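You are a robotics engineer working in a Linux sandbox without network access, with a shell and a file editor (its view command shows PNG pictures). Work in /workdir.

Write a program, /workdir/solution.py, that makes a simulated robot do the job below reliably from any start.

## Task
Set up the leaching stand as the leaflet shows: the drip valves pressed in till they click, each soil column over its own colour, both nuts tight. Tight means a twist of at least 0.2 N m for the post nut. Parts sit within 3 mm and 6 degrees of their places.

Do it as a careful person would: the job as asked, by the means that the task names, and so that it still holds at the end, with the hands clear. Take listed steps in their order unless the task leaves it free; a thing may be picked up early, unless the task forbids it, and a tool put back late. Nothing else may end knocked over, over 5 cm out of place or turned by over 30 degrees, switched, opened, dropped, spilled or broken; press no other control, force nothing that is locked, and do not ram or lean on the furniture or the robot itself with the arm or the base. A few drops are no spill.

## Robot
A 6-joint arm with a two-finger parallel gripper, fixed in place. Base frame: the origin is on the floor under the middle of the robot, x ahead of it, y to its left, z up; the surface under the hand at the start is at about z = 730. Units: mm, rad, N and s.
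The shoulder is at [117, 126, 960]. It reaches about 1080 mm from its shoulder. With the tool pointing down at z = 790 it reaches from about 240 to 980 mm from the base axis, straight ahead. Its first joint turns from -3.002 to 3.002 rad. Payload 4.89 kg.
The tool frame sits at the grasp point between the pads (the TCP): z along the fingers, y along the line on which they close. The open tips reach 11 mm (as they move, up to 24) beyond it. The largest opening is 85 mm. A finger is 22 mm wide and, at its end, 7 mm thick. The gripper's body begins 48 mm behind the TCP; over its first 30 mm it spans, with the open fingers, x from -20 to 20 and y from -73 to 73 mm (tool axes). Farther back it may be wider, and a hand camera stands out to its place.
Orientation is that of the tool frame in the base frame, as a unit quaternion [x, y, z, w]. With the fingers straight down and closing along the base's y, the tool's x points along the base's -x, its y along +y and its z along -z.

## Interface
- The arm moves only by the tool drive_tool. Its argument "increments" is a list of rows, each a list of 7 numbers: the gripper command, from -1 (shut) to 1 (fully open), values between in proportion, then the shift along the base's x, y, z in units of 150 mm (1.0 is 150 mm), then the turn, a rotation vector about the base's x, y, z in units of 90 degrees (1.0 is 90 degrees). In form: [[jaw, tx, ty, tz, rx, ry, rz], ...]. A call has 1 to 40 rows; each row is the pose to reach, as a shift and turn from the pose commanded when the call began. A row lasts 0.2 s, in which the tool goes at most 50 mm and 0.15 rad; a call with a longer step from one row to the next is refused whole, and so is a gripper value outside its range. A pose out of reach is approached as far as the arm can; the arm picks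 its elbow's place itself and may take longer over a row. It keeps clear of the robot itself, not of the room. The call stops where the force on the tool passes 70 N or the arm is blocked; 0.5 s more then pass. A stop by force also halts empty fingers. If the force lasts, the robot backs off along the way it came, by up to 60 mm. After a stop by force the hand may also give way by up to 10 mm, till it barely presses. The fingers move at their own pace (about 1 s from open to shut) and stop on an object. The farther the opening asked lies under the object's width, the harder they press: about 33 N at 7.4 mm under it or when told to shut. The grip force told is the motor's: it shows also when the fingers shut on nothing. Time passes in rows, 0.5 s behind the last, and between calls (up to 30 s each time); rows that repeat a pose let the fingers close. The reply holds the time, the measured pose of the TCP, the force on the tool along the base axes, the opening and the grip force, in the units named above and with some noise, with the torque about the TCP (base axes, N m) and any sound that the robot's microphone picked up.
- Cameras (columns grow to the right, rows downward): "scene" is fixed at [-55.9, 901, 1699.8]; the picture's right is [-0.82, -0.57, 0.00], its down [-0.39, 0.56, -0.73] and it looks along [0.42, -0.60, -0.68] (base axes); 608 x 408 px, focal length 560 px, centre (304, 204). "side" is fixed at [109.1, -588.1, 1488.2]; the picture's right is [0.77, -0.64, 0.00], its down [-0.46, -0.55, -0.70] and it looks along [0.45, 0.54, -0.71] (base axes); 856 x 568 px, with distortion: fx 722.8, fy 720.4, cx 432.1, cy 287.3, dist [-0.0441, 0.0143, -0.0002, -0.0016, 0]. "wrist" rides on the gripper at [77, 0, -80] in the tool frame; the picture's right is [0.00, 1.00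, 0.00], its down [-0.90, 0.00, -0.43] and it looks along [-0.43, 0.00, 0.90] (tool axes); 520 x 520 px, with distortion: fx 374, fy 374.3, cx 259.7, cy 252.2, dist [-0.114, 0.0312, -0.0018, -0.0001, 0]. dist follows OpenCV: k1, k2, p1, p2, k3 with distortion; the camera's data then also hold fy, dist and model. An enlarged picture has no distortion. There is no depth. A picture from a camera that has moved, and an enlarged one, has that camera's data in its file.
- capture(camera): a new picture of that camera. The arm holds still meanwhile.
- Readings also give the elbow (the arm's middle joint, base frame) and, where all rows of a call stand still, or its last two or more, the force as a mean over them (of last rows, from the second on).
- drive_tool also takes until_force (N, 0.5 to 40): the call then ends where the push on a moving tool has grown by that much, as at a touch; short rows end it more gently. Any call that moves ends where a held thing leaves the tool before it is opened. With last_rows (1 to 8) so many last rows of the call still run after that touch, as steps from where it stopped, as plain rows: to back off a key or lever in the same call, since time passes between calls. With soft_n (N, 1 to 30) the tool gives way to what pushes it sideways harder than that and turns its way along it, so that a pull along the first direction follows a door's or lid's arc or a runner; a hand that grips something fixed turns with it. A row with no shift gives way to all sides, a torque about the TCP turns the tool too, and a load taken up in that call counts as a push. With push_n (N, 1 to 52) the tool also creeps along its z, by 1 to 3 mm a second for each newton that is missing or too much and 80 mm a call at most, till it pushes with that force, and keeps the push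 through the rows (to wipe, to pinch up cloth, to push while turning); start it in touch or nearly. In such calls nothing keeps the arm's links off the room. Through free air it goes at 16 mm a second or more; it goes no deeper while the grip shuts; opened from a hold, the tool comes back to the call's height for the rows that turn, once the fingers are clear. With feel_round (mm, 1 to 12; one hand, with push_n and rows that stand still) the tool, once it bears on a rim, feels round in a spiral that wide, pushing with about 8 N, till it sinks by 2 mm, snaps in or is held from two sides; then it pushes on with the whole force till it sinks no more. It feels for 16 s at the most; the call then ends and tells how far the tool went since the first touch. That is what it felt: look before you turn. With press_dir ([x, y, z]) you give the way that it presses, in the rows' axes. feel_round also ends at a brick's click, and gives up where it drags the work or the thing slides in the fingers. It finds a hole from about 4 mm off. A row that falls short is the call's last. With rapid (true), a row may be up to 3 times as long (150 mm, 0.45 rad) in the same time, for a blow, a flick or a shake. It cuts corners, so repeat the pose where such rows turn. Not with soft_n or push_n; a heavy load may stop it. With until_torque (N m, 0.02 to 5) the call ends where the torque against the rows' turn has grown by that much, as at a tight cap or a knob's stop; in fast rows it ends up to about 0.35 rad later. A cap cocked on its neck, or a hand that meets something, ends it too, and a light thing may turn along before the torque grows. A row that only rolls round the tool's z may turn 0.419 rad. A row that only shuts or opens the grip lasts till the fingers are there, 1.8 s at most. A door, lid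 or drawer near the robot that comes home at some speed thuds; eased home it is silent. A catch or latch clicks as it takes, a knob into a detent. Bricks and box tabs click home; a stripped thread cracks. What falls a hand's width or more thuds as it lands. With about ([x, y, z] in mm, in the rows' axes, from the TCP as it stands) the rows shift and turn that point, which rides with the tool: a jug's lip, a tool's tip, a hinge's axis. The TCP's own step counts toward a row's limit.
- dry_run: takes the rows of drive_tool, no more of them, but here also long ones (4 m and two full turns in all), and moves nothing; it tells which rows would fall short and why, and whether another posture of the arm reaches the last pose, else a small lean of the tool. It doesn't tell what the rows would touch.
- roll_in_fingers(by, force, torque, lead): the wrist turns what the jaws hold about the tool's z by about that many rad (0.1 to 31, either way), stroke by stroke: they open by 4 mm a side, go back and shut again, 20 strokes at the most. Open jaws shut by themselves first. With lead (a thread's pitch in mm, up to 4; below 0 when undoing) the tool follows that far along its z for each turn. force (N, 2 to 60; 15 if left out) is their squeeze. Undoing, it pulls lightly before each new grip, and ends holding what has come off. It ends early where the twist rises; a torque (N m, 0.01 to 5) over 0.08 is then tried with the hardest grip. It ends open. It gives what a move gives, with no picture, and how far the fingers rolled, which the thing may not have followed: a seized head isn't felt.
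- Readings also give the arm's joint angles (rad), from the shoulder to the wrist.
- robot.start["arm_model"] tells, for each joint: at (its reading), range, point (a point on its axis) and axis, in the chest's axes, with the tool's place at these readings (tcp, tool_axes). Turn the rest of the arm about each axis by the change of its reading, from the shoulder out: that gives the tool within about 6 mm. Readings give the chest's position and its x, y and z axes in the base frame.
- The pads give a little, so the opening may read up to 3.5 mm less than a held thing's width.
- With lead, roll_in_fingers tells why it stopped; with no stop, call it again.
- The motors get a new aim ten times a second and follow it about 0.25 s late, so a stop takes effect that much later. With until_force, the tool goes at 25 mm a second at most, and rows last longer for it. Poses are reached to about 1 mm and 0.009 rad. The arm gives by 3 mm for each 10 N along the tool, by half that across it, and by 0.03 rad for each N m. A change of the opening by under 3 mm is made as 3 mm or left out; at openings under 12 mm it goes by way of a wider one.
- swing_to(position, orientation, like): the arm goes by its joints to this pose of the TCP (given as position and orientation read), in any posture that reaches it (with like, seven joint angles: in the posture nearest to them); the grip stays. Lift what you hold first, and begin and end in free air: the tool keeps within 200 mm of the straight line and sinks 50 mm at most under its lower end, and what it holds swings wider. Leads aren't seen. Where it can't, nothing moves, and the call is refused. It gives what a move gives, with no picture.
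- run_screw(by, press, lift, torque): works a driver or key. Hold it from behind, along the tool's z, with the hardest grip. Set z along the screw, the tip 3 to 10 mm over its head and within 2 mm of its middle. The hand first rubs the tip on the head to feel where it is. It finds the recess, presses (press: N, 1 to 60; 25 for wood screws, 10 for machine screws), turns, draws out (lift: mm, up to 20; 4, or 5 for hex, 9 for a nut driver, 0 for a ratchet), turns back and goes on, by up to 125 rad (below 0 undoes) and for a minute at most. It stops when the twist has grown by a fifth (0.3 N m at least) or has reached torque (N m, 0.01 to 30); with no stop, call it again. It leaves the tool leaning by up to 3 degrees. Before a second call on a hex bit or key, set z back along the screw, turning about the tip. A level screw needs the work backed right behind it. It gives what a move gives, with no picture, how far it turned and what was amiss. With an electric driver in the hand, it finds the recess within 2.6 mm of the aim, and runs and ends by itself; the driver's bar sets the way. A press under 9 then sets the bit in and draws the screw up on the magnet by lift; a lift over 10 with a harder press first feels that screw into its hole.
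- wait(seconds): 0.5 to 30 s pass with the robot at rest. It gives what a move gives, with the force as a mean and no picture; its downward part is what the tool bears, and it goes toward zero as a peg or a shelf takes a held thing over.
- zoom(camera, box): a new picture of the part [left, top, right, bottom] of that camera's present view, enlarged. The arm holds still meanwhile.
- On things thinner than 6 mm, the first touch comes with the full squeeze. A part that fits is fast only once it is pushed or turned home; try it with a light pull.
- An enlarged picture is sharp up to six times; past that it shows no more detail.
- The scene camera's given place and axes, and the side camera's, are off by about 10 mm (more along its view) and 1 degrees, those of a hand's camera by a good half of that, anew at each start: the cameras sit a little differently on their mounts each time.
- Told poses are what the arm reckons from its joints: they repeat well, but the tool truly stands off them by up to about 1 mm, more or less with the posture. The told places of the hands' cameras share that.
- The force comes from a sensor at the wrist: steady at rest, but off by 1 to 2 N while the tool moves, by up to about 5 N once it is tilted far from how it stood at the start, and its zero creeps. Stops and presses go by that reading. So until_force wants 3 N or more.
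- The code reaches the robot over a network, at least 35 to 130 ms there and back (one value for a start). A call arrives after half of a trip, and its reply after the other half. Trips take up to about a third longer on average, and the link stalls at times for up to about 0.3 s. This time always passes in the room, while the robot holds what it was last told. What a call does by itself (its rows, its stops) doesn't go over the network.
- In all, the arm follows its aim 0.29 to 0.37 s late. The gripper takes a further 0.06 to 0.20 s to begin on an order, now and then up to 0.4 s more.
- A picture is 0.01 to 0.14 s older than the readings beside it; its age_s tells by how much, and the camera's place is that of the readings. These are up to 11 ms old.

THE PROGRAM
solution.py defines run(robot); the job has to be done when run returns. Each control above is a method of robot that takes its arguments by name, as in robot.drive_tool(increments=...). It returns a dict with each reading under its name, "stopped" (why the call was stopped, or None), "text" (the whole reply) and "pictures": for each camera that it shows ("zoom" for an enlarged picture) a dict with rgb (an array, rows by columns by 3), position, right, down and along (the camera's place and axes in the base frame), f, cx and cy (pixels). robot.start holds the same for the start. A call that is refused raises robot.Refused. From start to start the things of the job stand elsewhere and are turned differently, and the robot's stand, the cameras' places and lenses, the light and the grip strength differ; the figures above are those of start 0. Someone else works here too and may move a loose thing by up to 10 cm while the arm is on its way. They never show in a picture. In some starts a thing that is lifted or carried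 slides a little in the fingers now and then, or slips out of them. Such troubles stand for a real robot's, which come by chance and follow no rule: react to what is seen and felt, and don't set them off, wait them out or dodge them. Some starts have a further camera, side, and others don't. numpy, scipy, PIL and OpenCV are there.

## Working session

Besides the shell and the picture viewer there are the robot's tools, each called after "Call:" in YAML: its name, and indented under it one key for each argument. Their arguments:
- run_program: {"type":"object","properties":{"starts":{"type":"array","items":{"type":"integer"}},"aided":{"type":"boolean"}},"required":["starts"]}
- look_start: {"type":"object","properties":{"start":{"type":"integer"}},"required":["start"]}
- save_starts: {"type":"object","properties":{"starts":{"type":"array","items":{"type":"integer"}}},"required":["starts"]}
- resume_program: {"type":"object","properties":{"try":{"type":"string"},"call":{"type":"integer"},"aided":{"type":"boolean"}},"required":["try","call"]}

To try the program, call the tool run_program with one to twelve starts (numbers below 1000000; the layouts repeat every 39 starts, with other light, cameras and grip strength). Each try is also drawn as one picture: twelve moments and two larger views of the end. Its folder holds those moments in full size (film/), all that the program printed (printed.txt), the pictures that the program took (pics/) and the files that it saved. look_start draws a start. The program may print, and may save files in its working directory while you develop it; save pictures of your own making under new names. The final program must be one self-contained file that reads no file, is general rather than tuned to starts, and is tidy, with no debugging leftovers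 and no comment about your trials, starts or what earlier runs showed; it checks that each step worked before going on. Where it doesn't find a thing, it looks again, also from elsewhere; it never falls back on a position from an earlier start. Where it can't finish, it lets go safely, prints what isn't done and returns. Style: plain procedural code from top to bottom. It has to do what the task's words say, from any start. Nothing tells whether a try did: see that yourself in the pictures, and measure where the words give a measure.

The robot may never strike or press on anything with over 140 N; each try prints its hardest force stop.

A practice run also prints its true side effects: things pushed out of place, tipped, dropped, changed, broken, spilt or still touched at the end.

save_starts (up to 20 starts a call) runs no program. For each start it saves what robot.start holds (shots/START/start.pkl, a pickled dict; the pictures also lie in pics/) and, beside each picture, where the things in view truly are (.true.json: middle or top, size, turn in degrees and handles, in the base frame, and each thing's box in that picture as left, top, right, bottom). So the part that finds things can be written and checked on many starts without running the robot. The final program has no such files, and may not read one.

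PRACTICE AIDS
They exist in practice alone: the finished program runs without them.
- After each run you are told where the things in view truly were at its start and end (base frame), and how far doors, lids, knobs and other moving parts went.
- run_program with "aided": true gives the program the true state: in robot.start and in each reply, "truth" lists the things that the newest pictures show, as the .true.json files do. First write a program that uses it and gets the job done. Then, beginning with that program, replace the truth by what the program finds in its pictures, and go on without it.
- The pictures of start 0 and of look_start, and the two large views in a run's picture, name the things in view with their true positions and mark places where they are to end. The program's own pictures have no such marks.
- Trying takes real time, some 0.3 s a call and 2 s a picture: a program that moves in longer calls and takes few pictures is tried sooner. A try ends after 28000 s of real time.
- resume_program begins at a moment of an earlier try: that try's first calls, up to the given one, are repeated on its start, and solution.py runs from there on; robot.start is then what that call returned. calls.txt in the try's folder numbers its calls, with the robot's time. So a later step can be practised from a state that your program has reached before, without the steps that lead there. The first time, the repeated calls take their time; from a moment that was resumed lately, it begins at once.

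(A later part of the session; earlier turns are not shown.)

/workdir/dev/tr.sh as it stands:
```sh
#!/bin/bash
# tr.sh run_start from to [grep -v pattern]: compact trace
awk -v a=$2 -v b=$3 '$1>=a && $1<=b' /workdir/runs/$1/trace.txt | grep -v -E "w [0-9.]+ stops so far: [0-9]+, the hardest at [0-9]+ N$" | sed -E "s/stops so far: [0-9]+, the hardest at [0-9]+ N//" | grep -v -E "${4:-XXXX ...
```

Call:
run_program:
  starts: [0,1,6,14,16,17,20,21,22,48,90,102]
  aided: true

```text
start 0: the program ran to its end; ended at 2540 s after 1598 calls; force stops 0; side effects: none; picture: runs/018_start0/film.png
truly, at the start (base frame, mm): leaching stand middle [531.0, 67.0, 807.0], turned 29.0 degrees; collecting vial middle [465.0, 316.0, 765.0], turned 14.0 degrees; collecting vial middle [537.0, 319.0, 765.0], turned 46.0 degrees; collecting vial middle [743.0, 344.0, 745.0], turned 96.0 degrees; collecting vial middle [618.0, 275.0, 765.0], turned -165.0 degrees; valve bar middle [543.0, 409.0, 751.0], turned 2.0 degrees; guide bar middle [541.0, 479.0, 750.0], turned 2.0 degrees; red soil column middle [526.0, -317.0, 779.0], turned 156.0 degrees; reservoir cup middle [447.0, -221.0, 758.0], turned -97.0 degrees; yellow soil column middle [446.0, -286.0, 779.0], turned -135.0 degrees; reservoir cup middle [694.0, -200.0, 758.0], turned 84.0 degrees; green soil column middle [618.0, -144.0, 779.0], turned 90.0 degrees; reservoir cup middle [559.0, -166.0, 758.0], turned 163.0 degrees; blue soil column middle [704.0, -155.0, 772.0], turned 160.0 degrees; reservoir cup middle [671.0, -393.0, 747.0], turned 5.0 degrees; drip valve middle [708.0, -287.0, 741.0], turned 71.0 degrees
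truly, at the end (base frame, mm): leaching stand middle [529.0, 67.0, 807.0], turned 29.0 degrees; collecting vial middle [553.0, 80.0, 766.0], turned -20.0 degrees; collecting vial middle [458.0, 27.0, 766.0], turned 45.0 degrees; collecting vial middle [601.0, 107.0, 766.0], turned -149.0 degrees; collecting vial middle [506.0, 53.0, 766.0], turned 145.0 degrees; valve bar middle [546.0, 407.0, 751.0], turned -179.0 degrees; guide bar middle [538.0, 479.0, 750.0], turned 2.0 degrees; red soil column middle [526.0, -317.0, 779.0], turned 156.0 degrees; reservoir cup middle [447.0, -221.0, 758.0], turned -97.0 degrees; yellow soil column middle [446.0, -286.0, 779.0], turned -135.0 degrees; reservoir cup middle [694.0, -200.0, 758.0], turned 84.0 degrees; green soil column middle [618.0, -144.0, 779.0], turned 90.0 degrees; reservoir cup middle [559.0, -166.0, 758.0], turned 163.0 degrees; blue soil column middle [704.0, -155.0, 772.0], turned 160.0 degrees; reservoir cup middle [671.0, -393.0, 747.0], turned 5.0 degrees; drip valve middle [708.0, -287.0, 741.0], turned 71.0 degrees
Stopped: a valve bar couldn't be found or fitted. Not fitted: valve bar, valve, valve, valve, valve, guide bar, nut, nut, column, column, column, column, cup, cup, cup, cup.
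calls 1598 sim 2540.0 real 3314 cpu 230

start 1: the program ran to its end; ended at 1813 s after 1028 calls; force stops 0; side effects: none; picture: runs/018_start1/film.png
truly, at the start (base frame, mm): leaching stand middle [563.0, -18.0, 807.0], turned -136.0 degrees; collecting vial middle [423.0, 186.0, 765.0], turned 162.0 degrees; collecting vial middle [556.0, 214.0, 765.0], turned 47.0 degrees; collecting vial middle [620.0, 252.0, 765.0], turned 43.0 degrees; collecting vial middle [731.0, 256.0, 745.0], turned -92.0 degrees; valve bar middle [533.0, 315.0, 751.0], turned 0.0 degrees; guide bar middle [533.0, 385.0, 750.0], turned 0.0 degrees; red soil column middle [692.0, -316.0, 779.0], turned -26.0 degrees; reservoir cup middle [580.0, -212.0, 758.0], turned -90.0 degrees; yellow soil column middle [390.0, -239.0, 772.0], turned 78.0 degrees; reservoir cup middle [477.0, -269.0, 758.0], turned -74.0 degrees; green soil column middle [709.0, -189.0, 772.0], turned -8.0 degrees; reservoir cup middle [474.0, -337.0, 758.0], turned -116.0 degrees; blue soil column middle [451.0, -395.0, 779.0], turned 100.0 degrees; reservoir cup middle [403.0, -365.0, 758.0], turned -99.0 degrees; drip valve middle [641.0, -293.0, 748.0], turned 3.0 degrees
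truly, at the end (base frame, mm): leaching stand middle [563.0, -18.0, 807.0], turned -136.0 degrees; collecting vial middle [543.0, -38.0, 766.0], turned 66.0 degrees; collecting vial middle [623.0, 39.0, 766.0], turned -68.0 degrees; collecting vial middle [583.0, 2.0, 766.0], turned 126.0 degrees; collecting vial middle [654.0, -106.0, 745.0], turned 81.0 degrees; valve bar middle [533.0, 315.0, 751.0], turned 0.0 degrees; guide bar middle [533.0, 385.0, 750.0], turned 0.0 degrees; red soil column middle [692.0, -316.0, 779.0], turned -26.0 degrees; reservoir cup middle [580.0, -212.0, 758.0], turned -90.0 degrees; yellow soil column middle [390.0, -239.0, 772.0], turned 78.0 degrees; reservoir cup middle [477.0, -269.0, 758.0], turned -74.0 degrees; green soil column middle [709.0, -189.0, 772.0], turned -8.0 degrees; reservoir cup middle [474.0, -337.0, 758.0], turned -116.0 degrees; blue soil column middle [451.0, -395.0, 779.0], turned 100.0 degrees; reservoir cup middle [403.0, -365.0, 758.0], turned -99.0 degrees; drip valve middle [641.0, -293.0, 748.0], turned 3.0 degrees
Stopped: a vial couldn't be found or fitted. Not fitted: vial, valve bar, valve, valve, valve, valve, guide bar, nut, nut, column, column, column, column, cup, cup, cup, cup.
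calls 1028 sim 1813.1 real 1942 cpu 180

start 6: the program ran to its end; ended at 2496 s after 1539 calls; force stops 0; side effects: none; picture: runs/018_start6/film.png
truly, at the start (base frame, mm): leaching stand middle [578.0, 6.0, 807.0], turned 132.0 degrees; collecting vial middle [466.0, 256.0, 765.0], turned 119.0 degrees; collecting vial middle [606.0, 243.0, 765.0], turned -166.0 degrees; collecting vial middle [643.0, 295.0, 765.0], turned -134.0 degrees; collecting vial middle [537.0, 288.0, 765.0], turned -157.0 degrees; valve bar middle [611.0, 359.0, 751.0], turned -5.0 degrees; guide bar middle [616.0, 429.0, 750.0], turned -5.0 degrees; red soil column middle [460.0, -355.0, 779.0], turned 107.0 degrees; reservoir cup middle [451.0, -148.0, 748.0], turned 7.0 degrees; yellow soil column middle [595.0, -469.0, 742.0], turned 173.0 degrees; reservoir cup middle [419.0, -415.0, 749.0], turned -63.0 degrees; green soil column middle [637.0, -275.0, 779.0], turned -60.0 degrees; reservoir cup middle [789.0, -184.0, 748.0], turned 87.0 degrees; blue soil column middle [635.0, -190.0, 779.0], turned -176.0 degrees; reservoir cup middle [652.0, -431.0, 750.0], turned 16.0 degrees; drip valve middle [528.0, -290.0, 748.0], turned 173.0 degrees
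truly, at the end (base frame, mm): leaching stand middle [578.0, 6.0, 807.0], turned 132.0 degrees; collecting vial middle [560.0, 27.0, 766.0], turned -170.0 degrees; collecting vial middle [523.0, 67.0, 766.0], turned 126.0 degrees; collecting vial middle [597.0, -15.0, 766.0], turned -94.0 degrees; collecting vial middle [633.0, -55.0, 766.0], turned -44.0 degrees; valve bar middle [615.0, 364.0, 751.0], turned 175.0 degrees; guide bar middle [616.0, 429.0, 750.0], turned -5.0 degrees; red soil column middle [460.0, -355.0, 779.0], turned 107.0 degrees; reservoir cup middle [451.0, -148.0, 748.0], turned 7.0 degrees; yellow soil column middle [595.0, -469.0, 742.0], turned 173.0 degrees; reservoir cup middle [419.0, -415.0, 749.0], turned -63.0 degrees; green soil column middle [637.0, -275.0, 779.0], turned -60.0 degrees; reservoir cup middle [789.0, -184.0, 748.0], turned 87.0 degrees; blue soil column middle [635.0, -190.0, 779.0], turned -176.0 degrees; reservoir cup middle [652.0, -431.0, 750.0], turned 16.0 degrees; drip valve middle [528.0, -290.0, 748.0], turned 173.0 degrees
Stopped: a valve bar couldn't be found or fitted. Not fitted: valve bar, valve, valve, valve, valve, guide bar, nut, nut, column, column, column, column, cup, cup, cup, cup.
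calls 1539 sim 2496.1 real 3230 cpu 226

start 14: the program ran to its end; ended at 50 s after 33 calls; force stops 0; side effects: none; picture: runs/018_start14/film.png
truly, at the start (base frame, mm): leaching stand middle [693.0, 112.0, 807.0], turned -6.0 degrees; collecting vial middle [595.0, 340.0, 765.0], turned 46.0 degrees; collecting vial middle [800.0, 328.0, 765.0], turned -115.0 degrees; collecting vial middle [665.0, 358.0, 765.0], turned -3.0 degrees; collecting vial middle [656.0, 222.0, 745.0], turned -178.0 degrees; valve bar middle [696.0, 406.0, 751.0], turned 0.0 degrees; guide bar middle [696.0, 476.0, 750.0], turned 0.0 degrees; red soil column middle [858.0, -212.0, 772.0], turned -39.0 degrees; reservoir cup middle [526.0, -211.0, 749.0], turned 156.0 degrees; yellow soil column middle [599.0, -277.0, 779.0], turned 123.0 degrees; reservoir cup middle [723.0, -232.0, 758.0], turned -93.0 degrees; green soil column middle [757.0, -122.0, 772.0], turned -80.0 degrees; reservoir cup middle [735.0, -295.0, 758.0], turned 161.0 degrees; blue soil column middle [855.0, -134.0, 772.0], turned -37.0 degrees; reservoir cup middle [719.0, -368.0, 758.0], turned -126.0 degrees; drip valve middle [557.0, -159.0, 748.0], turned 8.0 degrees
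truly, at the end (base frame, mm): leaching stand middle [693.0, 112.0, 807.0], turned -6.0 degrees; collecting vial middle [595.0, 340.0, 765.0], turned 46.0 degrees; collecting vial middle [800.0, 328.0, 765.0], turned -115.0 degrees; collecting vial middle [665.0, 358.0, 765.0], turned -3.0 degrees; collecting vial middle [656.0, 222.0, 745.0], turned -178.0 degrees; valve bar middle [696.0, 406.0, 751.0], turned 0.0 degrees; guide bar middle [696.0, 476.0, 750.0], turned 0.0 degrees; red soil column middle [858.0, -212.0, 772.0], turned -39.0 degrees; reservoir cup middle [526.0, -211.0, 749.0], turned 156.0 degrees; yellow soil column middle [599.0, -277.0, 779.0], turned 123.0 degrees; reservoir cup middle [723.0, -232.0, 758.0], turned -93.0 degrees; green soil column middle [757.0, -122.0, 772.0], turned -80.0 degrees; reservoir cup middle [735.0, -295.0, 758.0], turned 161.0 degrees; blue soil column middle [855.0, -134.0, 772.0], turned -37.0 degrees; reservoir cup middle [719.0, -368.0, 758.0], turned -126.0 degrees; drip valve middle [557.0, -159.0, 748.0], turned 8.0 degrees
Stopped: the stand couldn't be measured. Not fitted: vial, vial, vial, vial, valve bar, valve, valve, valve, valve, guide bar, nut, nut, column, column, column, column, cup, cup, cup, cup.
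calls 33 sim 49.7 real 45 cpu 4

start 16: the program ran to its end; ended at 2397 s after 1467 calls; force stops 0; side effects: none; picture: runs/018_start16/film.png
truly, at the start (base frame, mm): leaching stand middle [582.0, 90.0, 807.0], turned -7.0 degrees; collecting vial middle [522.0, 344.0, 765.0], turned -148.0 degrees; collecting vial middle [749.0, 274.0, 758.0], turned 75.0 degrees; collecting vial middle [599.0, 272.0, 744.0], turned 7.0 degrees; collecting vial middle [693.0, 374.0, 765.0], turned 45.0 degrees; valve bar middle [591.0, 450.0, 751.0], turned 10.0 degrees; guide bar middle [578.0, 518.0, 750.0], turned 10.0 degrees; red soil column middle [702.0, -328.0, 772.0], turned -122.0 degrees; reservoir cup middle [487.0, -89.0, 758.0], turned -96.0 degrees; yellow soil column middle [757.0, -117.0, 772.0], turned 89.0 degrees; reservoir cup middle [500.0, -329.0, 750.0], turned -139.0 degrees; green soil column middle [734.0, -219.0, 779.0], turned -89.0 degrees; reservoir cup middle [588.0, -153.0, 758.0], turned 152.0 degrees; blue soil column middle [461.0, -201.0, 779.0], turned -152.0 degrees; reservoir cup middle [592.0, -344.0, 748.0], turned 0.0 degrees; drip valve middle [716.0, -160.0, 748.0], turned -179.0 degrees
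truly, at the end (base frame, mm): leaching stand middle [582.0, 90.0, 807.0], turned -7.0 degrees; collecting vial middle [609.0, 86.0, 766.0], turned 155.0 degrees; collecting vial middle [555.0, 94.0, 766.0], turned -173.0 degrees; collecting vial middle [663.0, 80.0, 766.0], turned 38.0 degrees; collecting vial middle [500.0, 100.0, 766.0], turned 17.0 degrees; valve bar middle [613.0, 369.0, 744.0], turned -3.0 degrees; guide bar middle [578.0, 521.0, 750.0], turned 8.0 degrees; red soil column middle [702.0, -328.0, 772.0], turned -122.0 degrees; reservoir cup middle [487.0, -89.0, 758.0], turned -96.0 degrees; yellow soil column middle [757.0, -117.0, 772.0], turned 89.0 degrees; reservoir cup middle [500.0, -329.0, 750.0], turned -139.0 degrees; green soil column middle [734.0, -219.0, 779.0], turned -89.0 degrees; reservoir cup middle [588.0, -153.0, 758.0], turned 152.0 degrees; blue soil column middle [461.0, -201.0, 779.0], turned -152.0 degrees; reservoir cup middle [592.0, -344.0, 748.0], turned 0.0 degrees; drip valve middle [716.0, -160.0, 748.0], turned -179.0 degrees
Stopped: a valve bar couldn't be found or fitted. Not fitted: valve bar, valve, valve, valve, valve, guide bar, nut, nut, column, column, column, column, cup, cup, cup, cup.
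calls 1467 sim 2396.8 real 3113 cpu 233

start 17: the program ran to its end; ended at 2539 s after 1618 calls; force stops 0; side effects: none; picture: runs/018_start17/film.png
truly, at the start (base frame, mm): leaching stand middle [537.0, 1.0, 807.0], turned -104.0 degrees; collecting vial middle [535.0, 227.0, 765.0], turned -112.0 degrees; collecting vial middle [540.0, 279.0, 765.0], turned 115.0 degrees; collecting vial middle [693.0, 164.0, 745.0], turned -180.0 degrees; collecting vial middle [411.0, 228.0, 744.0], turned 91.0 degrees; valve bar middle [595.0, 337.0, 751.0], turned 1.0 degrees; guide bar middle [594.0, 407.0, 750.0], turned 1.0 degrees; red soil column middle [595.0, -402.0, 779.0], turned 7.0 degrees; reservoir cup middle [522.0, -245.0, 758.0], turned -42.0 degrees; yellow soil column middle [738.0, -183.0, 779.0], turned -36.0 degrees; reservoir cup middle [510.0, -366.0, 758.0], turned -89.0 degrees; green soil column middle [650.0, -234.0, 779.0], turned -130.0 degrees; reservoir cup middle [793.0, -310.0, 748.0], turned -89.0 degrees; blue soil column middle [732.0, -240.0, 779.0], turned -58.0 degrees; reservoir cup middle [469.0, -465.0, 748.0], turned -177.0 degrees; drip valve middle [656.0, -344.0, 748.0], turned -78.0 degrees
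truly, at the end (base frame, mm): leaching stand middle [537.0, 1.0, 807.0], turned -104.0 degrees; collecting vial middle [530.0, -25.0, 766.0], turned -95.0 degrees; collecting vial middle [544.0, 28.0, 766.0], turned -90.0 degrees; collecting vial middle [517.0, -79.0, 766.0], turned -122.0 degrees; collecting vial middle [557.0, 81.0, 766.0], turned 148.0 degrees; valve bar middle [600.0, 343.0, 751.0], turned 3.0 degrees; guide bar middle [594.0, 407.0, 750.0], turned 1.0 degrees; red soil column middle [595.0, -402.0, 779.0], turned 7.0 degrees; reservoir cup middle [522.0, -245.0, 758.0], turned -42.0 degrees; yellow soil column middle [738.0, -183.0, 779.0], turned -36.0 degrees; reservoir cup middle [510.0, -366.0, 758.0], turned -89.0 degrees; green soil column middle [650.0, -234.0, 779.0], turned -130.0 degrees; reservoir cup middle [793.0, -310.0, 748.0], turned -89.0 degrees; blue soil column middle [732.0, -240.0, 779.0], turned -58.0 degrees; reservoir cup middle [469.0, -465.0, 748.0], turned -177.0 degrees; drip valve middle [656.0, -344.0, 748.0], turned -78.0 degrees
Stopped: a valve bar couldn't be found or fitted. Not fitted: valve bar, valve, valve, valve, valve, guide bar, nut, nut, column, column, column, column, cup, cup, cup, cup.
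calls 1618 sim 2539.0 real 3257 cpu 235

start 20: the program ran to its end; ended at 1885 s after 1020 calls; force stops 0; side effects: none; picture: runs/018_start20/film.png
truly, at the start (base frame, mm): leaching stand middle [535.0, 86.0, 807.0], turned 47.0 degrees; collecting vial middle [547.0, 290.0, 765.0], turned -123.0 degrees; collecting vial middle [613.0, 366.0, 765.0], turned 164.0 degrees; collecting vial middle [488.0, 237.0, 744.0], turned -1.0 degrees; collecting vial middle [701.0, 313.0, 765.0], turned 106.0 degrees; valve bar middle [553.0, 423.0, 751.0], turned 1.0 degrees; guide bar middle [552.0, 493.0, 750.0], turned 1.0 degrees; red soil column middle [708.0, -88.0, 772.0], turned 44.0 degrees; reservoir cup middle [458.0, -231.0, 758.0], turned -152.0 degrees; yellow soil column middle [544.0, -217.0, 779.0], turned -82.0 degrees; reservoir cup middle [611.0, -151.0, 758.0], turned -138.0 degrees; green soil column middle [674.0, -308.0, 779.0], turned 8.0 degrees; reservoir cup middle [412.0, -130.0, 758.0], turned -16.0 degrees; blue soil column middle [480.0, -101.0, 779.0], turned 108.0 degrees; reservoir cup middle [556.0, -291.0, 758.0], turned -164.0 degrees; drip valve middle [491.0, -373.0, 740.0], turned 71.0 degrees
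truly, at the end (base frame, mm): leaching stand middle [535.0, 86.0, 807.0], turned 47.0 degrees; collecting vial middle [513.0, 54.0, 766.0], turned 1.0 degrees; collecting vial middle [477.0, 26.0, 766.0], turned -159.0 degrees; collecting vial middle [658.0, 22.0, 744.0], turned -88.0 degrees; collecting vial middle [554.0, 106.0, 766.0], turned 153.0 degrees; valve bar middle [553.0, 423.0, 751.0], turned 1.0 degrees; guide bar middle [552.0, 493.0, 750.0], turned 1.0 degrees; red soil column middle [708.0, -88.0, 772.0], turned 44.0 degrees; reservoir cup middle [458.0, -231.0, 758.0], turned -152.0 degrees; yellow soil column middle [544.0, -217.0, 779.0], turned -82.0 degrees; reservoir cup middle [611.0, -151.0, 758.0], turned -138.0 degrees; green soil column middle [674.0, -308.0, 779.0], turned 8.0 degrees; reservoir cup middle [412.0, -130.0, 758.0], turned -16.0 degrees; blue soil column middle [480.0, -101.0, 779.0], turned 108.0 degrees; reservoir cup middle [556.0, -291.0, 758.0], turned -164.0 degrees; drip valve middle [491.0, -373.0, 740.0], turned 71.0 degrees
Stopped: a vial couldn't be found or fitted. Not fitted: vial, vial, valve bar, valve, valve, valve, valve, guide bar, nut, nut, column, column, column, column, cup, cup, cup, cup.
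calls 1020 sim 1884.5 real 2025 cpu 192

start 21: the program ran to its end; ended at 2488 s after 1541 calls; force stops 0; side effects: none; picture: runs/018_start21/film.png
truly, at the start (base frame, mm): leaching stand middle [756.0, 47.0, 807.0], turned 158.0 degrees; collecting vial middle [767.0, 355.0, 765.0], turned 0.0 degrees; collecting vial middle [734.0, 297.0, 765.0], turned 113.0 degrees; collecting vial middle [800.0, 251.0, 745.0], turned -1.0 degrees; collecting vial middle [827.0, 372.0, 765.0], turned 76.0 degrees; valve bar middle [747.0, 426.0, 751.0], turned 1.0 degrees; guide bar middle [745.0, 496.0, 750.0], turned 1.0 degrees; red soil column middle [905.0, -327.0, 772.0], turned 48.0 degrees; reservoir cup middle [725.0, -88.0, 758.0], turned -19.0 degrees; yellow soil column middle [769.0, -173.0, 779.0], turned -62.0 degrees; reservoir cup middle [722.0, -330.0, 750.0], turned -66.0 degrees; green soil column middle [706.0, -254.0, 779.0], turned -120.0 degrees; reservoir cup middle [780.0, -229.0, 758.0], turned -90.0 degrees; blue soil column middle [968.0, -185.0, 772.0], turned 149.0 degrees; reservoir cup middle [780.0, -287.0, 758.0], turned -90.0 degrees; drip valve middle [628.0, -350.0, 740.0], turned -116.0 degrees
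truly, at the end (base frame, mm): leaching stand middle [754.0, 47.0, 807.0], turned 158.0 degrees; collecting vial middle [678.0, 79.0, 766.0], turned -42.0 degrees; collecting vial middle [729.0, 58.0, 766.0], turned -139.0 degrees; collecting vial middle [830.0, 16.0, 766.0], turned 118.0 degrees; collecting vial middle [779.0, 37.0, 766.0], turned -16.0 degrees; valve bar middle [752.0, 430.0, 751.0], turned 5.0 degrees; guide bar middle [745.0, 496.0, 750.0], turned 1.0 degrees; red soil column middle [905.0, -327.0, 772.0], turned 48.0 degrees; reservoir cup middle [725.0, -88.0, 758.0], turned -19.0 degrees; yellow soil column middle [769.0, -173.0, 779.0], turned -62.0 degrees; reservoir cup middle [722.0, -330.0, 750.0], turned -66.0 degrees; green soil column middle [706.0, -254.0, 779.0], turned -120.0 degrees; reservoir cup middle [780.0, -229.0, 758.0], turned -90.0 degrees; blue soil column middle [968.0, -185.0, 772.0], turned 149.0 degrees; reservoir cup middle [780.0, -287.0, 758.0], turned -90.0 degrees; drip valve middle [628.0, -350.0, 740.0], turned -116.0 degrees
Stopped: a valve bar couldn't be found or fitted. Not fitted: valve bar, valve, valve, valve, valve, guide bar, nut, nut, column, column, column, column, cup, cup, cup, cup.
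calls 1541 sim 2487.7 real 3157 cpu 235

start 22: the program ran to its end; ended at 2587 s after 1559 calls; force stops 0; side effects: none; picture: runs/018_start22/film.png
truly, at the start (base frame, mm): leaching stand middle [675.0, -7.0, 807.0], turned -146.0 degrees; collecting vial middle [508.0, 242.0, 765.0], turned 6.0 degrees; collecting vial middle [674.0, 192.0, 765.0], turned 164.0 degrees; collecting vial middle [483.0, 154.0, 745.0], turned -5.0 degrees; collecting vial middle [767.0, 184.0, 765.0], turned -56.0 degrees; valve bar middle [648.0, 326.0, 751.0], turned -3.0 degrees; guide bar middle [652.0, 396.0, 750.0], turned -3.0 degrees; red soil column middle [606.0, -370.0, 761.0], turned -41.0 degrees; reservoir cup middle [522.0, -380.0, 758.0], turned 61.0 degrees; yellow soil column middle [726.0, -181.0, 779.0], turned 160.0 degrees; reservoir cup middle [780.0, -233.0, 758.0], turned -8.0 degrees; green soil column middle [710.0, -361.0, 779.0], turned 0.0 degrees; reservoir cup middle [609.0, -285.0, 758.0], turned 155.0 degrees; blue soil column middle [769.0, -304.0, 779.0], turned 173.0 degrees; reservoir cup middle [495.0, -291.0, 758.0], turned -112.0 degrees; drip valve middle [712.0, -282.0, 748.0], turned -166.0 degrees
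truly, at the end (base frame, mm): leaching stand middle [675.0, -7.0, 807.0], turned -146.0 degrees; collecting vial middle [698.0, 9.0, 766.0], turned 60.0 degrees; collecting vial middle [652.0, -22.0, 766.0], turned -142.0 degrees; collecting vial middle [607.0, -54.0, 766.0], turned -24.0 degrees; collecting vial middle [742.0, 40.0, 766.0], turned 178.0 degrees; valve bar middle [658.0, 326.0, 751.0], turned -1.0 degrees; guide bar middle [652.0, 396.0, 750.0], turned -3.0 degrees; red soil column middle [606.0, -370.0, 761.0], turned -41.0 degrees; reservoir cup middle [522.0, -380.0, 758.0], turned 61.0 degrees; yellow soil column middle [726.0, -181.0, 779.0], turned 160.0 degrees; reservoir cup middle [780.0, -233.0, 758.0], turned -8.0 degrees; green soil column middle [710.0, -361.0, 779.0], turned 0.0 degrees; reservoir cup middle [609.0, -285.0, 758.0], turned 155.0 degrees; blue soil column middle [769.0, -304.0, 779.0], turned 173.0 degrees; reservoir cup middle [495.0, -291.0, 758.0], turned -112.0 degrees; drip valve middle [712.0, -282.0, 748.0], turned -166.0 degrees
Stopped: a valve bar couldn't be found or fitted. Not fitted: valve bar, valve, valve, valve, valve, guide bar, nut, nut, column, column, column, column, cup, cup, cup, cup.
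calls 1559 sim 2587.4 real 3381 cpu 241

start 48: the program ran to its end; ended at 2488 s after 1541 calls; force stops 0; side effects: none; picture: runs/018_start48/film.png
truly, at the start (base frame, mm): leaching stand middle [682.0, 46.0, 807.0], turned -42.0 degrees; collecting vial middle [522.0, 303.0, 745.0], turned -89.0 degrees; collecting vial middle [672.0, 303.0, 765.0], turned -92.0 degrees; collecting vial middle [752.0, 211.0, 745.0], turned 0.0 degrees; collecting vial middle [850.0, 258.0, 765.0], turned 46.0 degrees; valve bar middle [709.0, 389.0, 751.0], turned -2.0 degrees; guide bar middle [711.0, 459.0, 750.0], turned -2.0 degrees; red soil column middle [843.0, -72.0, 742.0], turned -5.0 degrees; reservoir cup middle [799.0, -401.0, 749.0], turned -166.0 degrees; yellow soil column middle [609.0, -147.0, 779.0], turned -95.0 degrees; reservoir cup middle [756.0, -206.0, 758.0], turned 56.0 degrees; green soil column middle [680.0, -296.0, 779.0], turned -84.0 degrees; reservoir cup middle [730.0, -279.0, 758.0], turned -90.0 degrees; blue soil column middle [810.0, -222.0, 779.0], turned -90.0 degrees; reservoir cup middle [719.0, -354.0, 758.0], turned -64.0 degrees; drip valve middle [646.0, -189.0, 748.0], turned 14.0 degrees
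truly, at the end (base frame, mm): leaching stand middle [682.0, 46.0, 807.0], turned -42.0 degrees; collecting vial middle [743.0, -9.0, 766.0], turned -5.0 degrees; collecting vial middle [702.0, 28.0, 766.0], turned -94.0 degrees; collecting vial middle [621.0, 102.0, 766.0], turned 1.0 degrees; collecting vial middle [662.0, 65.0, 766.0], turned -117.0 degrees; valve bar middle [716.0, 404.0, 751.0], turned -1.0 degrees; guide bar middle [711.0, 459.0, 750.0], turned -2.0 degrees; red soil column middle [843.0, -72.0, 742.0], turned -5.0 degrees; reservoir cup middle [799.0, -401.0, 749.0], turned -166.0 degrees; yellow soil column middle [609.0, -147.0, 779.0], turned -95.0 degrees; reservoir cup middle [756.0, -206.0, 758.0], turned 56.0 degrees; green soil column middle [680.0, -296.0, 779.0], turned -84.0 degrees; reservoir cup middle [730.0, -279.0, 758.0], turned -90.0 degrees; blue soil column middle [810.0, -222.0, 779.0], turned -90.0 degrees; reservoir cup middle [719.0, -354.0, 758.0], turned -64.0 degrees; drip valve middle [646.0, -189.0, 748.0], turned 14.0 degrees
Stopped: a valve bar couldn't be found or fitted. Not fitted: valve bar, valve, valve, valve, valve, guide bar, nut, nut, column, column, column, column, cup, cup, cup, cup.
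calls 1541 sim 2488.0 real 3237 cpu 238

start 90: the program ran to its end; ended at 2669 s after 1567 calls; force stops 0; side effects: none; picture: runs/018_start90/film.png
truly, at the start (base frame, mm): leaching stand middle [648.0, 111.0, 807.0], turned 85.0 degrees; collecting vial middle [578.0, 335.0, 765.0], turned 166.0 degrees; collecting vial middle [718.0, 357.0, 765.0], turned -15.0 degrees; collecting vial middle [565.0, 392.0, 765.0], turned -144.0 degrees; collecting vial middle [658.0, 362.0, 765.0], turned -143.0 degrees; valve bar middle [677.0, 454.0, 751.0], turned 0.0 degrees; guide bar middle [677.0, 524.0, 750.0], turned 0.0 degrees; red soil column middle [604.0, -75.0, 772.0], turned -158.0 degrees; reservoir cup middle [716.0, -99.0, 758.0], turned -138.0 degrees; yellow soil column middle [656.0, -375.0, 742.0], turned -13.0 degrees; reservoir cup middle [792.0, -353.0, 748.0], turned -174.0 degrees; green soil column middle [572.0, -149.0, 779.0], turned 97.0 degrees; reservoir cup middle [601.0, -310.0, 758.0], turned 161.0 degrees; blue soil column middle [782.0, -176.0, 779.0], turned -99.0 degrees; reservoir cup middle [743.0, -241.0, 758.0], turned -169.0 degrees; drip valve middle [890.0, -96.0, 740.0], turned 5.0 degrees
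truly, at the end (base frame, mm): leaching stand middle [648.0, 111.0, 807.0], turned 85.0 degrees; collecting vial middle [651.0, 139.0, 766.0], turned 160.0 degrees; collecting vial middle [655.0, 193.0, 766.0], turned -89.0 degrees; collecting vial middle [646.0, 84.0, 766.0], turned 1.0 degrees; collecting vial middle [642.0, 28.0, 766.0], turned -38.0 degrees; valve bar middle [680.0, 452.0, 751.0], turned 0.0 degrees; guide bar middle [677.0, 524.0, 750.0], turned 0.0 degrees; red soil column middle [604.0, -75.0, 772.0], turned -158.0 degrees; reservoir cup middle [716.0, -99.0, 758.0], turned -138.0 degrees; yellow soil column middle [656.0, -375.0, 742.0], turned -13.0 degrees; reservoir cup middle [792.0, -353.0, 748.0], turned -174.0 degrees; green soil column middle [572.0, -149.0, 779.0], turned 97.0 degrees; reservoir cup middle [601.0, -310.0, 758.0], turned 161.0 degrees; blue soil column middle [782.0, -176.0, 779.0], turned -99.0 degrees; reservoir cup middle [743.0, -241.0, 758.0], turned -169.0 degrees; drip valve middle [890.0, -96.0, 740.0], turned 5.0 degrees
Stopped: a valve bar couldn't be found or fitted. Not fitted: valve bar, valve, valve, valve, valve, guide bar, nut, nut, column, column, column, column, cup, cup, cup, cup.
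calls 1567 sim 2669.4 real 3339 cpu 229

start 102: the program ran to its end; ended at 1810 s after 1042 calls; force stops 0; side effects: none; picture: runs/018_start102/film.png
truly, at the start (base frame, mm): leaching stand middle [517.0, 42.0, 807.0], turned -51.0 degrees; collecting vial middle [495.0, 244.0, 765.0], turned 49.0 degrees; collecting vial middle [567.0, 302.0, 765.0], turned 156.0 degrees; collecting vial middle [392.0, 202.0, 745.0], turned -9.0 degrees; collecting vial middle [624.0, 297.0, 765.0], turned 100.0 degrees; valve bar middle [561.0, 376.0, 751.0], turned -1.0 degrees; guide bar middle [563.0, 446.0, 750.0], turned -1.0 degrees; red soil column middle [644.0, -299.0, 779.0], turned 10.0 degrees; reservoir cup middle [475.0, -380.0, 750.0], turned 100.0 degrees; yellow soil column middle [607.0, -145.0, 779.0], turned -166.0 degrees; reservoir cup middle [558.0, -212.0, 758.0], turned 135.0 degrees; green soil column middle [668.0, -412.0, 742.0], turned 7.0 degrees; reservoir cup middle [586.0, -269.0, 758.0], turned -88.0 degrees; blue soil column middle [439.0, -252.0, 779.0], turned -105.0 degrees; reservoir cup middle [588.0, -327.0, 758.0], turned -88.0 degrees; drip valve middle [682.0, -229.0, 748.0], turned 139.0 degrees
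truly, at the end (base frame, mm): leaching stand middle [517.0, 42.0, 807.0], turned -51.0 degrees; collecting vial middle [500.0, 64.0, 766.0], turned 38.0 degrees; collecting vial middle [535.0, 20.0, 766.0], turned -105.0 degrees; collecting vial middle [623.0, 184.0, 745.0], turned -74.0 degrees; collecting vial middle [568.0, -22.0, 766.0], turned -151.0 degrees; valve bar middle [561.0, 376.0, 751.0], turned -1.0 degrees; guide bar middle [563.0, 446.0, 750.0], turned -1.0 degrees; red soil column middle [644.0, -299.0, 779.0], turned 10.0 degrees; reservoir cup middle [475.0, -380.0, 750.0], turned 100.0 degrees; yellow soil column middle [607.0, -145.0, 779.0], turned -166.0 degrees; reservoir cup middle [558.0, -212.0, 758.0], turned 135.0 degrees; green soil column middle [668.0, -412.0, 742.0], turned 7.0 degrees; reservoir cup middle [586.0, -269.0, 758.0], turned -88.0 degrees; blue soil column middle [439.0, -252.0, 779.0], turned -105.0 degrees; reservoir cup middle [588.0, -327.0, 758.0], turned -88.0 degrees; drip valve middle [682.0, -229.0, 748.0], turned 139.0 degrees
Stopped: a vial couldn't be found or fitted. Not fitted: vial, valve bar, valve, valve, valve, valve, guide bar, nut, nut, column, column, column, column, cup, cup, cup, cup.
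calls 1042 sim 1809.8 real 1989 cpu 175
```

```bash
cd /workdir/dev && bash tr.sh 018_start6 115 330 'new <' | cut -c1-150 | head -64; bash tr.sh 018_start1 115 400 'new <' | grep -E "seat|insert|LOST|survey" | cut -c1-150 | head -30
```

```text
115 missing {} cpu 200
115 fit_one vial [4]
121 confirm <vial [642.7 295.5 765.2] ax[0 0 100] m0.56 s0.56 T[.3 -.5 -.2]>
121 pick vial {c0.2 p[643.7 295.5 790.5] tilt0 o48}
131 pick -> True
135 load d [.1 0 .1] rot .2 s0.56 T[.1 0 .6]
135 insert {c0.1 p[597.3 -14.2 792.] tilt0 o44}
140 load d [-.2 0 -.2] rot .2 s0.56 T[0 .5 .6]
140 fit stand d [0 -.1 0] rot [0 0 0] s0.71
146 load d [.3 0 .2] rot .4 s0.56 T[.1 .2 .7]
146 insert -> True
148 finish_seat vial -27.5
155 seat vial -27.5 [.2 -.2 -1.3] tilt .2 s0.56 T[.1 -.2 .8]
155 fit_one vial [3]
161 confirm <vial [465.9 256.3 765.7] ax[0 0 100] m0.56 s0.56 T[.1 -.3 -.7]>
161 pick vial {c0.2 p[466.9 256.3 790.9] tilt0 o48}
168 pick -> True
172 load d [.1 0 .1] rot .2 s0.55 T[.2 .3 -.7]
172 insert {c0.1 p[560.4 27.4 791.1] tilt0 o44}
174 load d [-.1 0 -.1] rot .2 s0.57 T[-.2 .4 -.6]
174 fit stand d [.2 -.1 -.1] rot [0 0 0] s0.61
176 . [560.5 27.3 801.6] F [-.4 -.4 .1] w 29.7 stop
178 . [560.4 27.1 801.2] F [.4 -.7 0] w 29.7 stop
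181 load d [.3 0 .2] rot .7 s0.54 T[.2 .9 .4]
181 insert -> True
183 finish_seat vial 27.5
191 seat vial 27.5 [-.1 .3 -1.2] tilt .4 s0.54 T[0 .2 .7]
191 fit_one vial [2]
197 confirm <vial [606.5 242.9 765.4] ax[0 0 100] m0.54 s0.54 T[-.5 .1 -.4]>
197 pick vial {c0.2 p[606.5 242.9 790.7] tilt0 o48}
205 pick -> True
209 load d [-.2 0 -.2] rot .4 s0.55 T[-.4 -.4 .5]
209 insert {c0.1 p[523.6 67.4 791.7] tilt0 o44}
211 load d [.3 0 .2] rot .1 s0.55 T[.3 -.7 -.2]
211 fit stand d [0 0 0] rot [0 0 0] s0.58
214 load d [.1 0 0] rot .2 s0.52 T[0 -.3 .6]
214 insert -> True
216 finish_seat vial 82.5
224 seat vial 82.5 [.6 -.7 -1.6] tilt .8 s0.49 T[-.8 .2 1.1]
224 fit_one vial [1]
230 confirm <vial [536.9 287.3 765.3] ax[0 0 100] m0.58 s0.58 T[.1 .7 -.3]>
230 pick vial {c0.2 p[536.9 287.3 790.5] tilt0 o48}
240 pick -> True
244 load d [.1 0 .1] rot .1 s0.59 T[-.2 -.4 -.1]
244 insert {c0.1 p[633.3 -56.1 791.9] tilt0 o44}
246 load d [-.1 0 -.1] rot .2 s0.60 T[-.5 0 .5]
246 fit stand d [0 0 0] rot [0 0 0] s0.56
251 . [633.6 -55.7 802.3] F [.4 -.2 -.1] w 30.0 stop
254 load d [.3 0 .3] rot .6 s0.55 T[-.5 .7 .7]
254 insert -> True
256 finish_seat vial -82.5
265 seat vial -82.5 [.2 .5 -.9] tilt .0 s0.53 T[-.4 .3 .4]
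265 fit_one valve bar [1]
271 confirm <valve bar [610.9 359.2 751.1] ax[0 0 100] m0.83 s0.84 T[.1 -.2 -.1]>
271 pick valve bar {c0.1 p[610.9 359.2 765.7] tilt0 o54}
277 pick -> True
281 load d [.2 0 .1] rot -.4 s0.85 T[.1 0 .2]
281 insert {c0.1 p[578.4 5.8 822.9] tilt0 o50}
286 load d [.1 0 .1] rot -.0 s0.85 T[-.4 1. -.3]
286 fit stand d [0 0 0] rot [0 0 0] s0.00
286 insert -> False
286 relocate_stand 
299 fit stand d [.1 -.2 0] rot [0 0 0] s0.44
303 load d [0 0 0] rot .0 s0.85 T[-.1 .2 -.4]
132 insert {c0.1 p[582.7 2.2 791.5] tilt0 o44}
144 insert -> True
146 finish_seat vial -27.5
154 seat vial -27.5 [.4 1.2 -.5] tilt .5 s0.51 T[-.1 0 0]
174 insert {c0.1 p[543.2 -37.3 791.9] tilt0 o44}
180 insert -> True
182 finish_seat vial 27.5
190 seat vial 27.5 [.6 -1.7 -.9] tilt 1.0 s0.57 T[-.6 .6 .4]
208 insert {c0.1 p[621.8 39. 792.5] tilt0 o44}
220 insert -> True
222 finish_seat vial -82.5
230 seat vial -82.5 [1.1 .5 -.6] tilt .7 s0.53 T[-.1 -.6 .1]
```

```bash
cd /workdir/dev && bash tr.sh 018_start1 230 420 'new <' | cut -c1-150 | grep -v -E "shift_aside|pick ->|make_room|load d" | head -30; bash tr.sh 018_start20 115 400 'new <' | grep -E "seat|LOST|survey|confirm|pick v" | cut -c1-150 | head -24; bash tr.sh 018_start102 230 400 'new <' | grep -E "seat|LOST|survey|confirm|pick v" | cut -c1-150 | head -12; cat ../runs/018_start14/trace.txt | head -5; python rv.py 018_start14 0-40
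```

```text
230 seat vial -82.5 [1.1 .5 -.6] tilt .7 s0.53 T[-.1 -.6 .1]
230 fit_one vial [1]
237 confirm <vial [732.1 256.6 744.3] ax[100 -4 0] m0.57 s0.57 T[-1.1 -.6 .7]>
237 pick vial {c0.6 p[744.6 256.1 758.1] tilt0 o48}
247 put_down 
257 . [642.1 -111.2 760.3] F [.4 0 .4] w 29.6 stop
259 . [642.1 -111.1 760.3] F [.1 -.1 .6] w 29.6 stop
259 lower short 8.7 [641.8 -110.6 751.6]
261 fit_one vial [1]
268 confirm <vial [654.1 -106.8 744.9] ax[-94 -35 1] m0.57 s0.57 T[-.1 -.2 .1]>
268 pick vial {c0.6 p[642.4 -111.1 758.7] tilt0 o48}
279 put_down 
286 . [642.1 -105.2 759.3] F [.6 -.3 .1] w 29.3 stop
288 . [642.2 -105.2 759.4] F [.5 .3 .7] w 29.3 stop
288 lower short 7.9 [642. -105.2 751.5]
290 fit_one vial [1]
298 confirm <vial [653.1 -105.7 745.4] ax[-99 16 1] m0.54 s0.54 T[-.1 -.3 -.4]>
298 pick vial {c0.6 p[640.8 -103.7 757.1] tilt0 o48}
308 put_down 
317 . [641.8 -104.5 757.3] F [.4 -.3 .6] w 29.6 stop
319 . [641.8 -104.5 757.2] F [.3 -.5 1.1] w 29.6 stop
319 lower short 8.1 [641.4 -104. 749.1]
321 fit_one vial [1]
329 confirm <vial [654.3 -106. 745.1] ax[-98 17 1] m0.54 s0.54 T[-.3 0 -.1]>
329 pick vial {c0.6 p[642.1 -103.8 756.] tilt0 o48}
336 put_down 
345 . [641.5 -105.1 756.1] F [.4 -.2 .2] w 29.6 stop
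347 . [641.5 -105.1 756.2] F [.3 -.3 0] w 29.6 stop
347 lower short 8.3 [641.3 -105.3 747.9]
349 fit_one vial [1]
121 confirm <vial [546.4 289.9 765.3] ax[0 0 100] m0.57 s0.57 T[.6 .1 -.3]>
121 pick vial {c0.2 p[546.4 289.9 790.5] tilt0 o48}
152 confirm <vial [700.9 312.3 765.7] ax[0 0 100] m0.58 s0.58 T[.1 .7 -.7]>
152 pick vial {c0.2 p[700.9 312.3 790.9] tilt0 o48}
195 finish_seat vial 27.5
202 seat vial 27.5 [.4 .3 -1.4] tilt .4 s0.59 T[1.1 -.1 .9]
208 confirm <vial [612.6 365.7 766.] ax[0 0 100] m0.63 s0.63 T[.4 .3 -1.]>
208 pick vial {c0.2 p[612.6 365.7 791.2] tilt0 o48}
261 finish_seat vial -82.5
269 seat vial -82.5 [-.6 0 -1.] tilt .3 s0.59 T[.5 .1 .5]
275 confirm LOST <vial [601. 249.1 753.2] ax[-1 95 32] m0.36 s0.36>
295 confirm <vial [487.7 236.5 744.7] ax[-3 -100 -1] m0.55 s0.55 T[.3 .5 -.7]>
295 pick vial {c0.6 p[487.4 223.9 758.3] tilt0 o48}
320 confirm <vial [657.8 22.7 744.2] ax[-100 -3 1] m0.57 s0.57 T[.2 .3 -.2]>
320 pick vial {c0.6 p[645.4 22.3 755.8] tilt0 o48}
351 confirm <vial [658.2 21.9 744.2] ax[-100 -4 1] m0.54 s0.54 T[-.2 .1 -.2]>
351 pick vial {c0.6 p[645.8 21.4 758.] tilt0 o48}
377 confirm <vial [657.4 22. 744.1] ax[-100 -3 1] m0.56 s0.56 T[.6 0 -.1]>
377 pick vial {c0.6 p[645. 21.7 757.9] tilt0 o48}
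235 confirm <vial [624.3 297.6 765.1] ax[0 0 100] m0.55 s0.55 T[-.3 -.6 -.1]>
235 pick vial {c0.2 p[624.3 297.6 790.4] tilt0 o48}
256 finish_seat vial 82.5
264 seat vial 82.5 [-.3 -.5 -1.3] tilt .2 s0.53 T[-.6 0 .8]
270 confirm <vial [392. 202.2 744.4] ax[-16 -99 -1] m0.54 s0.54 T[0 -.2 .6]>
270 pick vial {c0.7 p[392. 201.7 758.1] tilt0 o48}
301 confirm <vial [623.4 184.2 744.8] ax[-96 -28 0] m0.53 s0.53 T[-.4 -.2 .2]>
301 pick vial {c0.6 p[611.4 180.7 756.4] tilt0 o48}
332 confirm <vial [622.9 184.6 745.] ax[-96 -29 0] m0.52 s0.52 T[.1 -.6 0]>
332 pick vial {c0.6 p[610.9 181. 756.6] tilt0 o48}
360 confirm <vial [623.4 185.4 745.1] ax[-96 -28 0] m0.50 s0.50 T[-.4 -.4 -.1]>
360 pick vial {c0.6 p[611.4 181.8 758.8] tilt0 o48}
```

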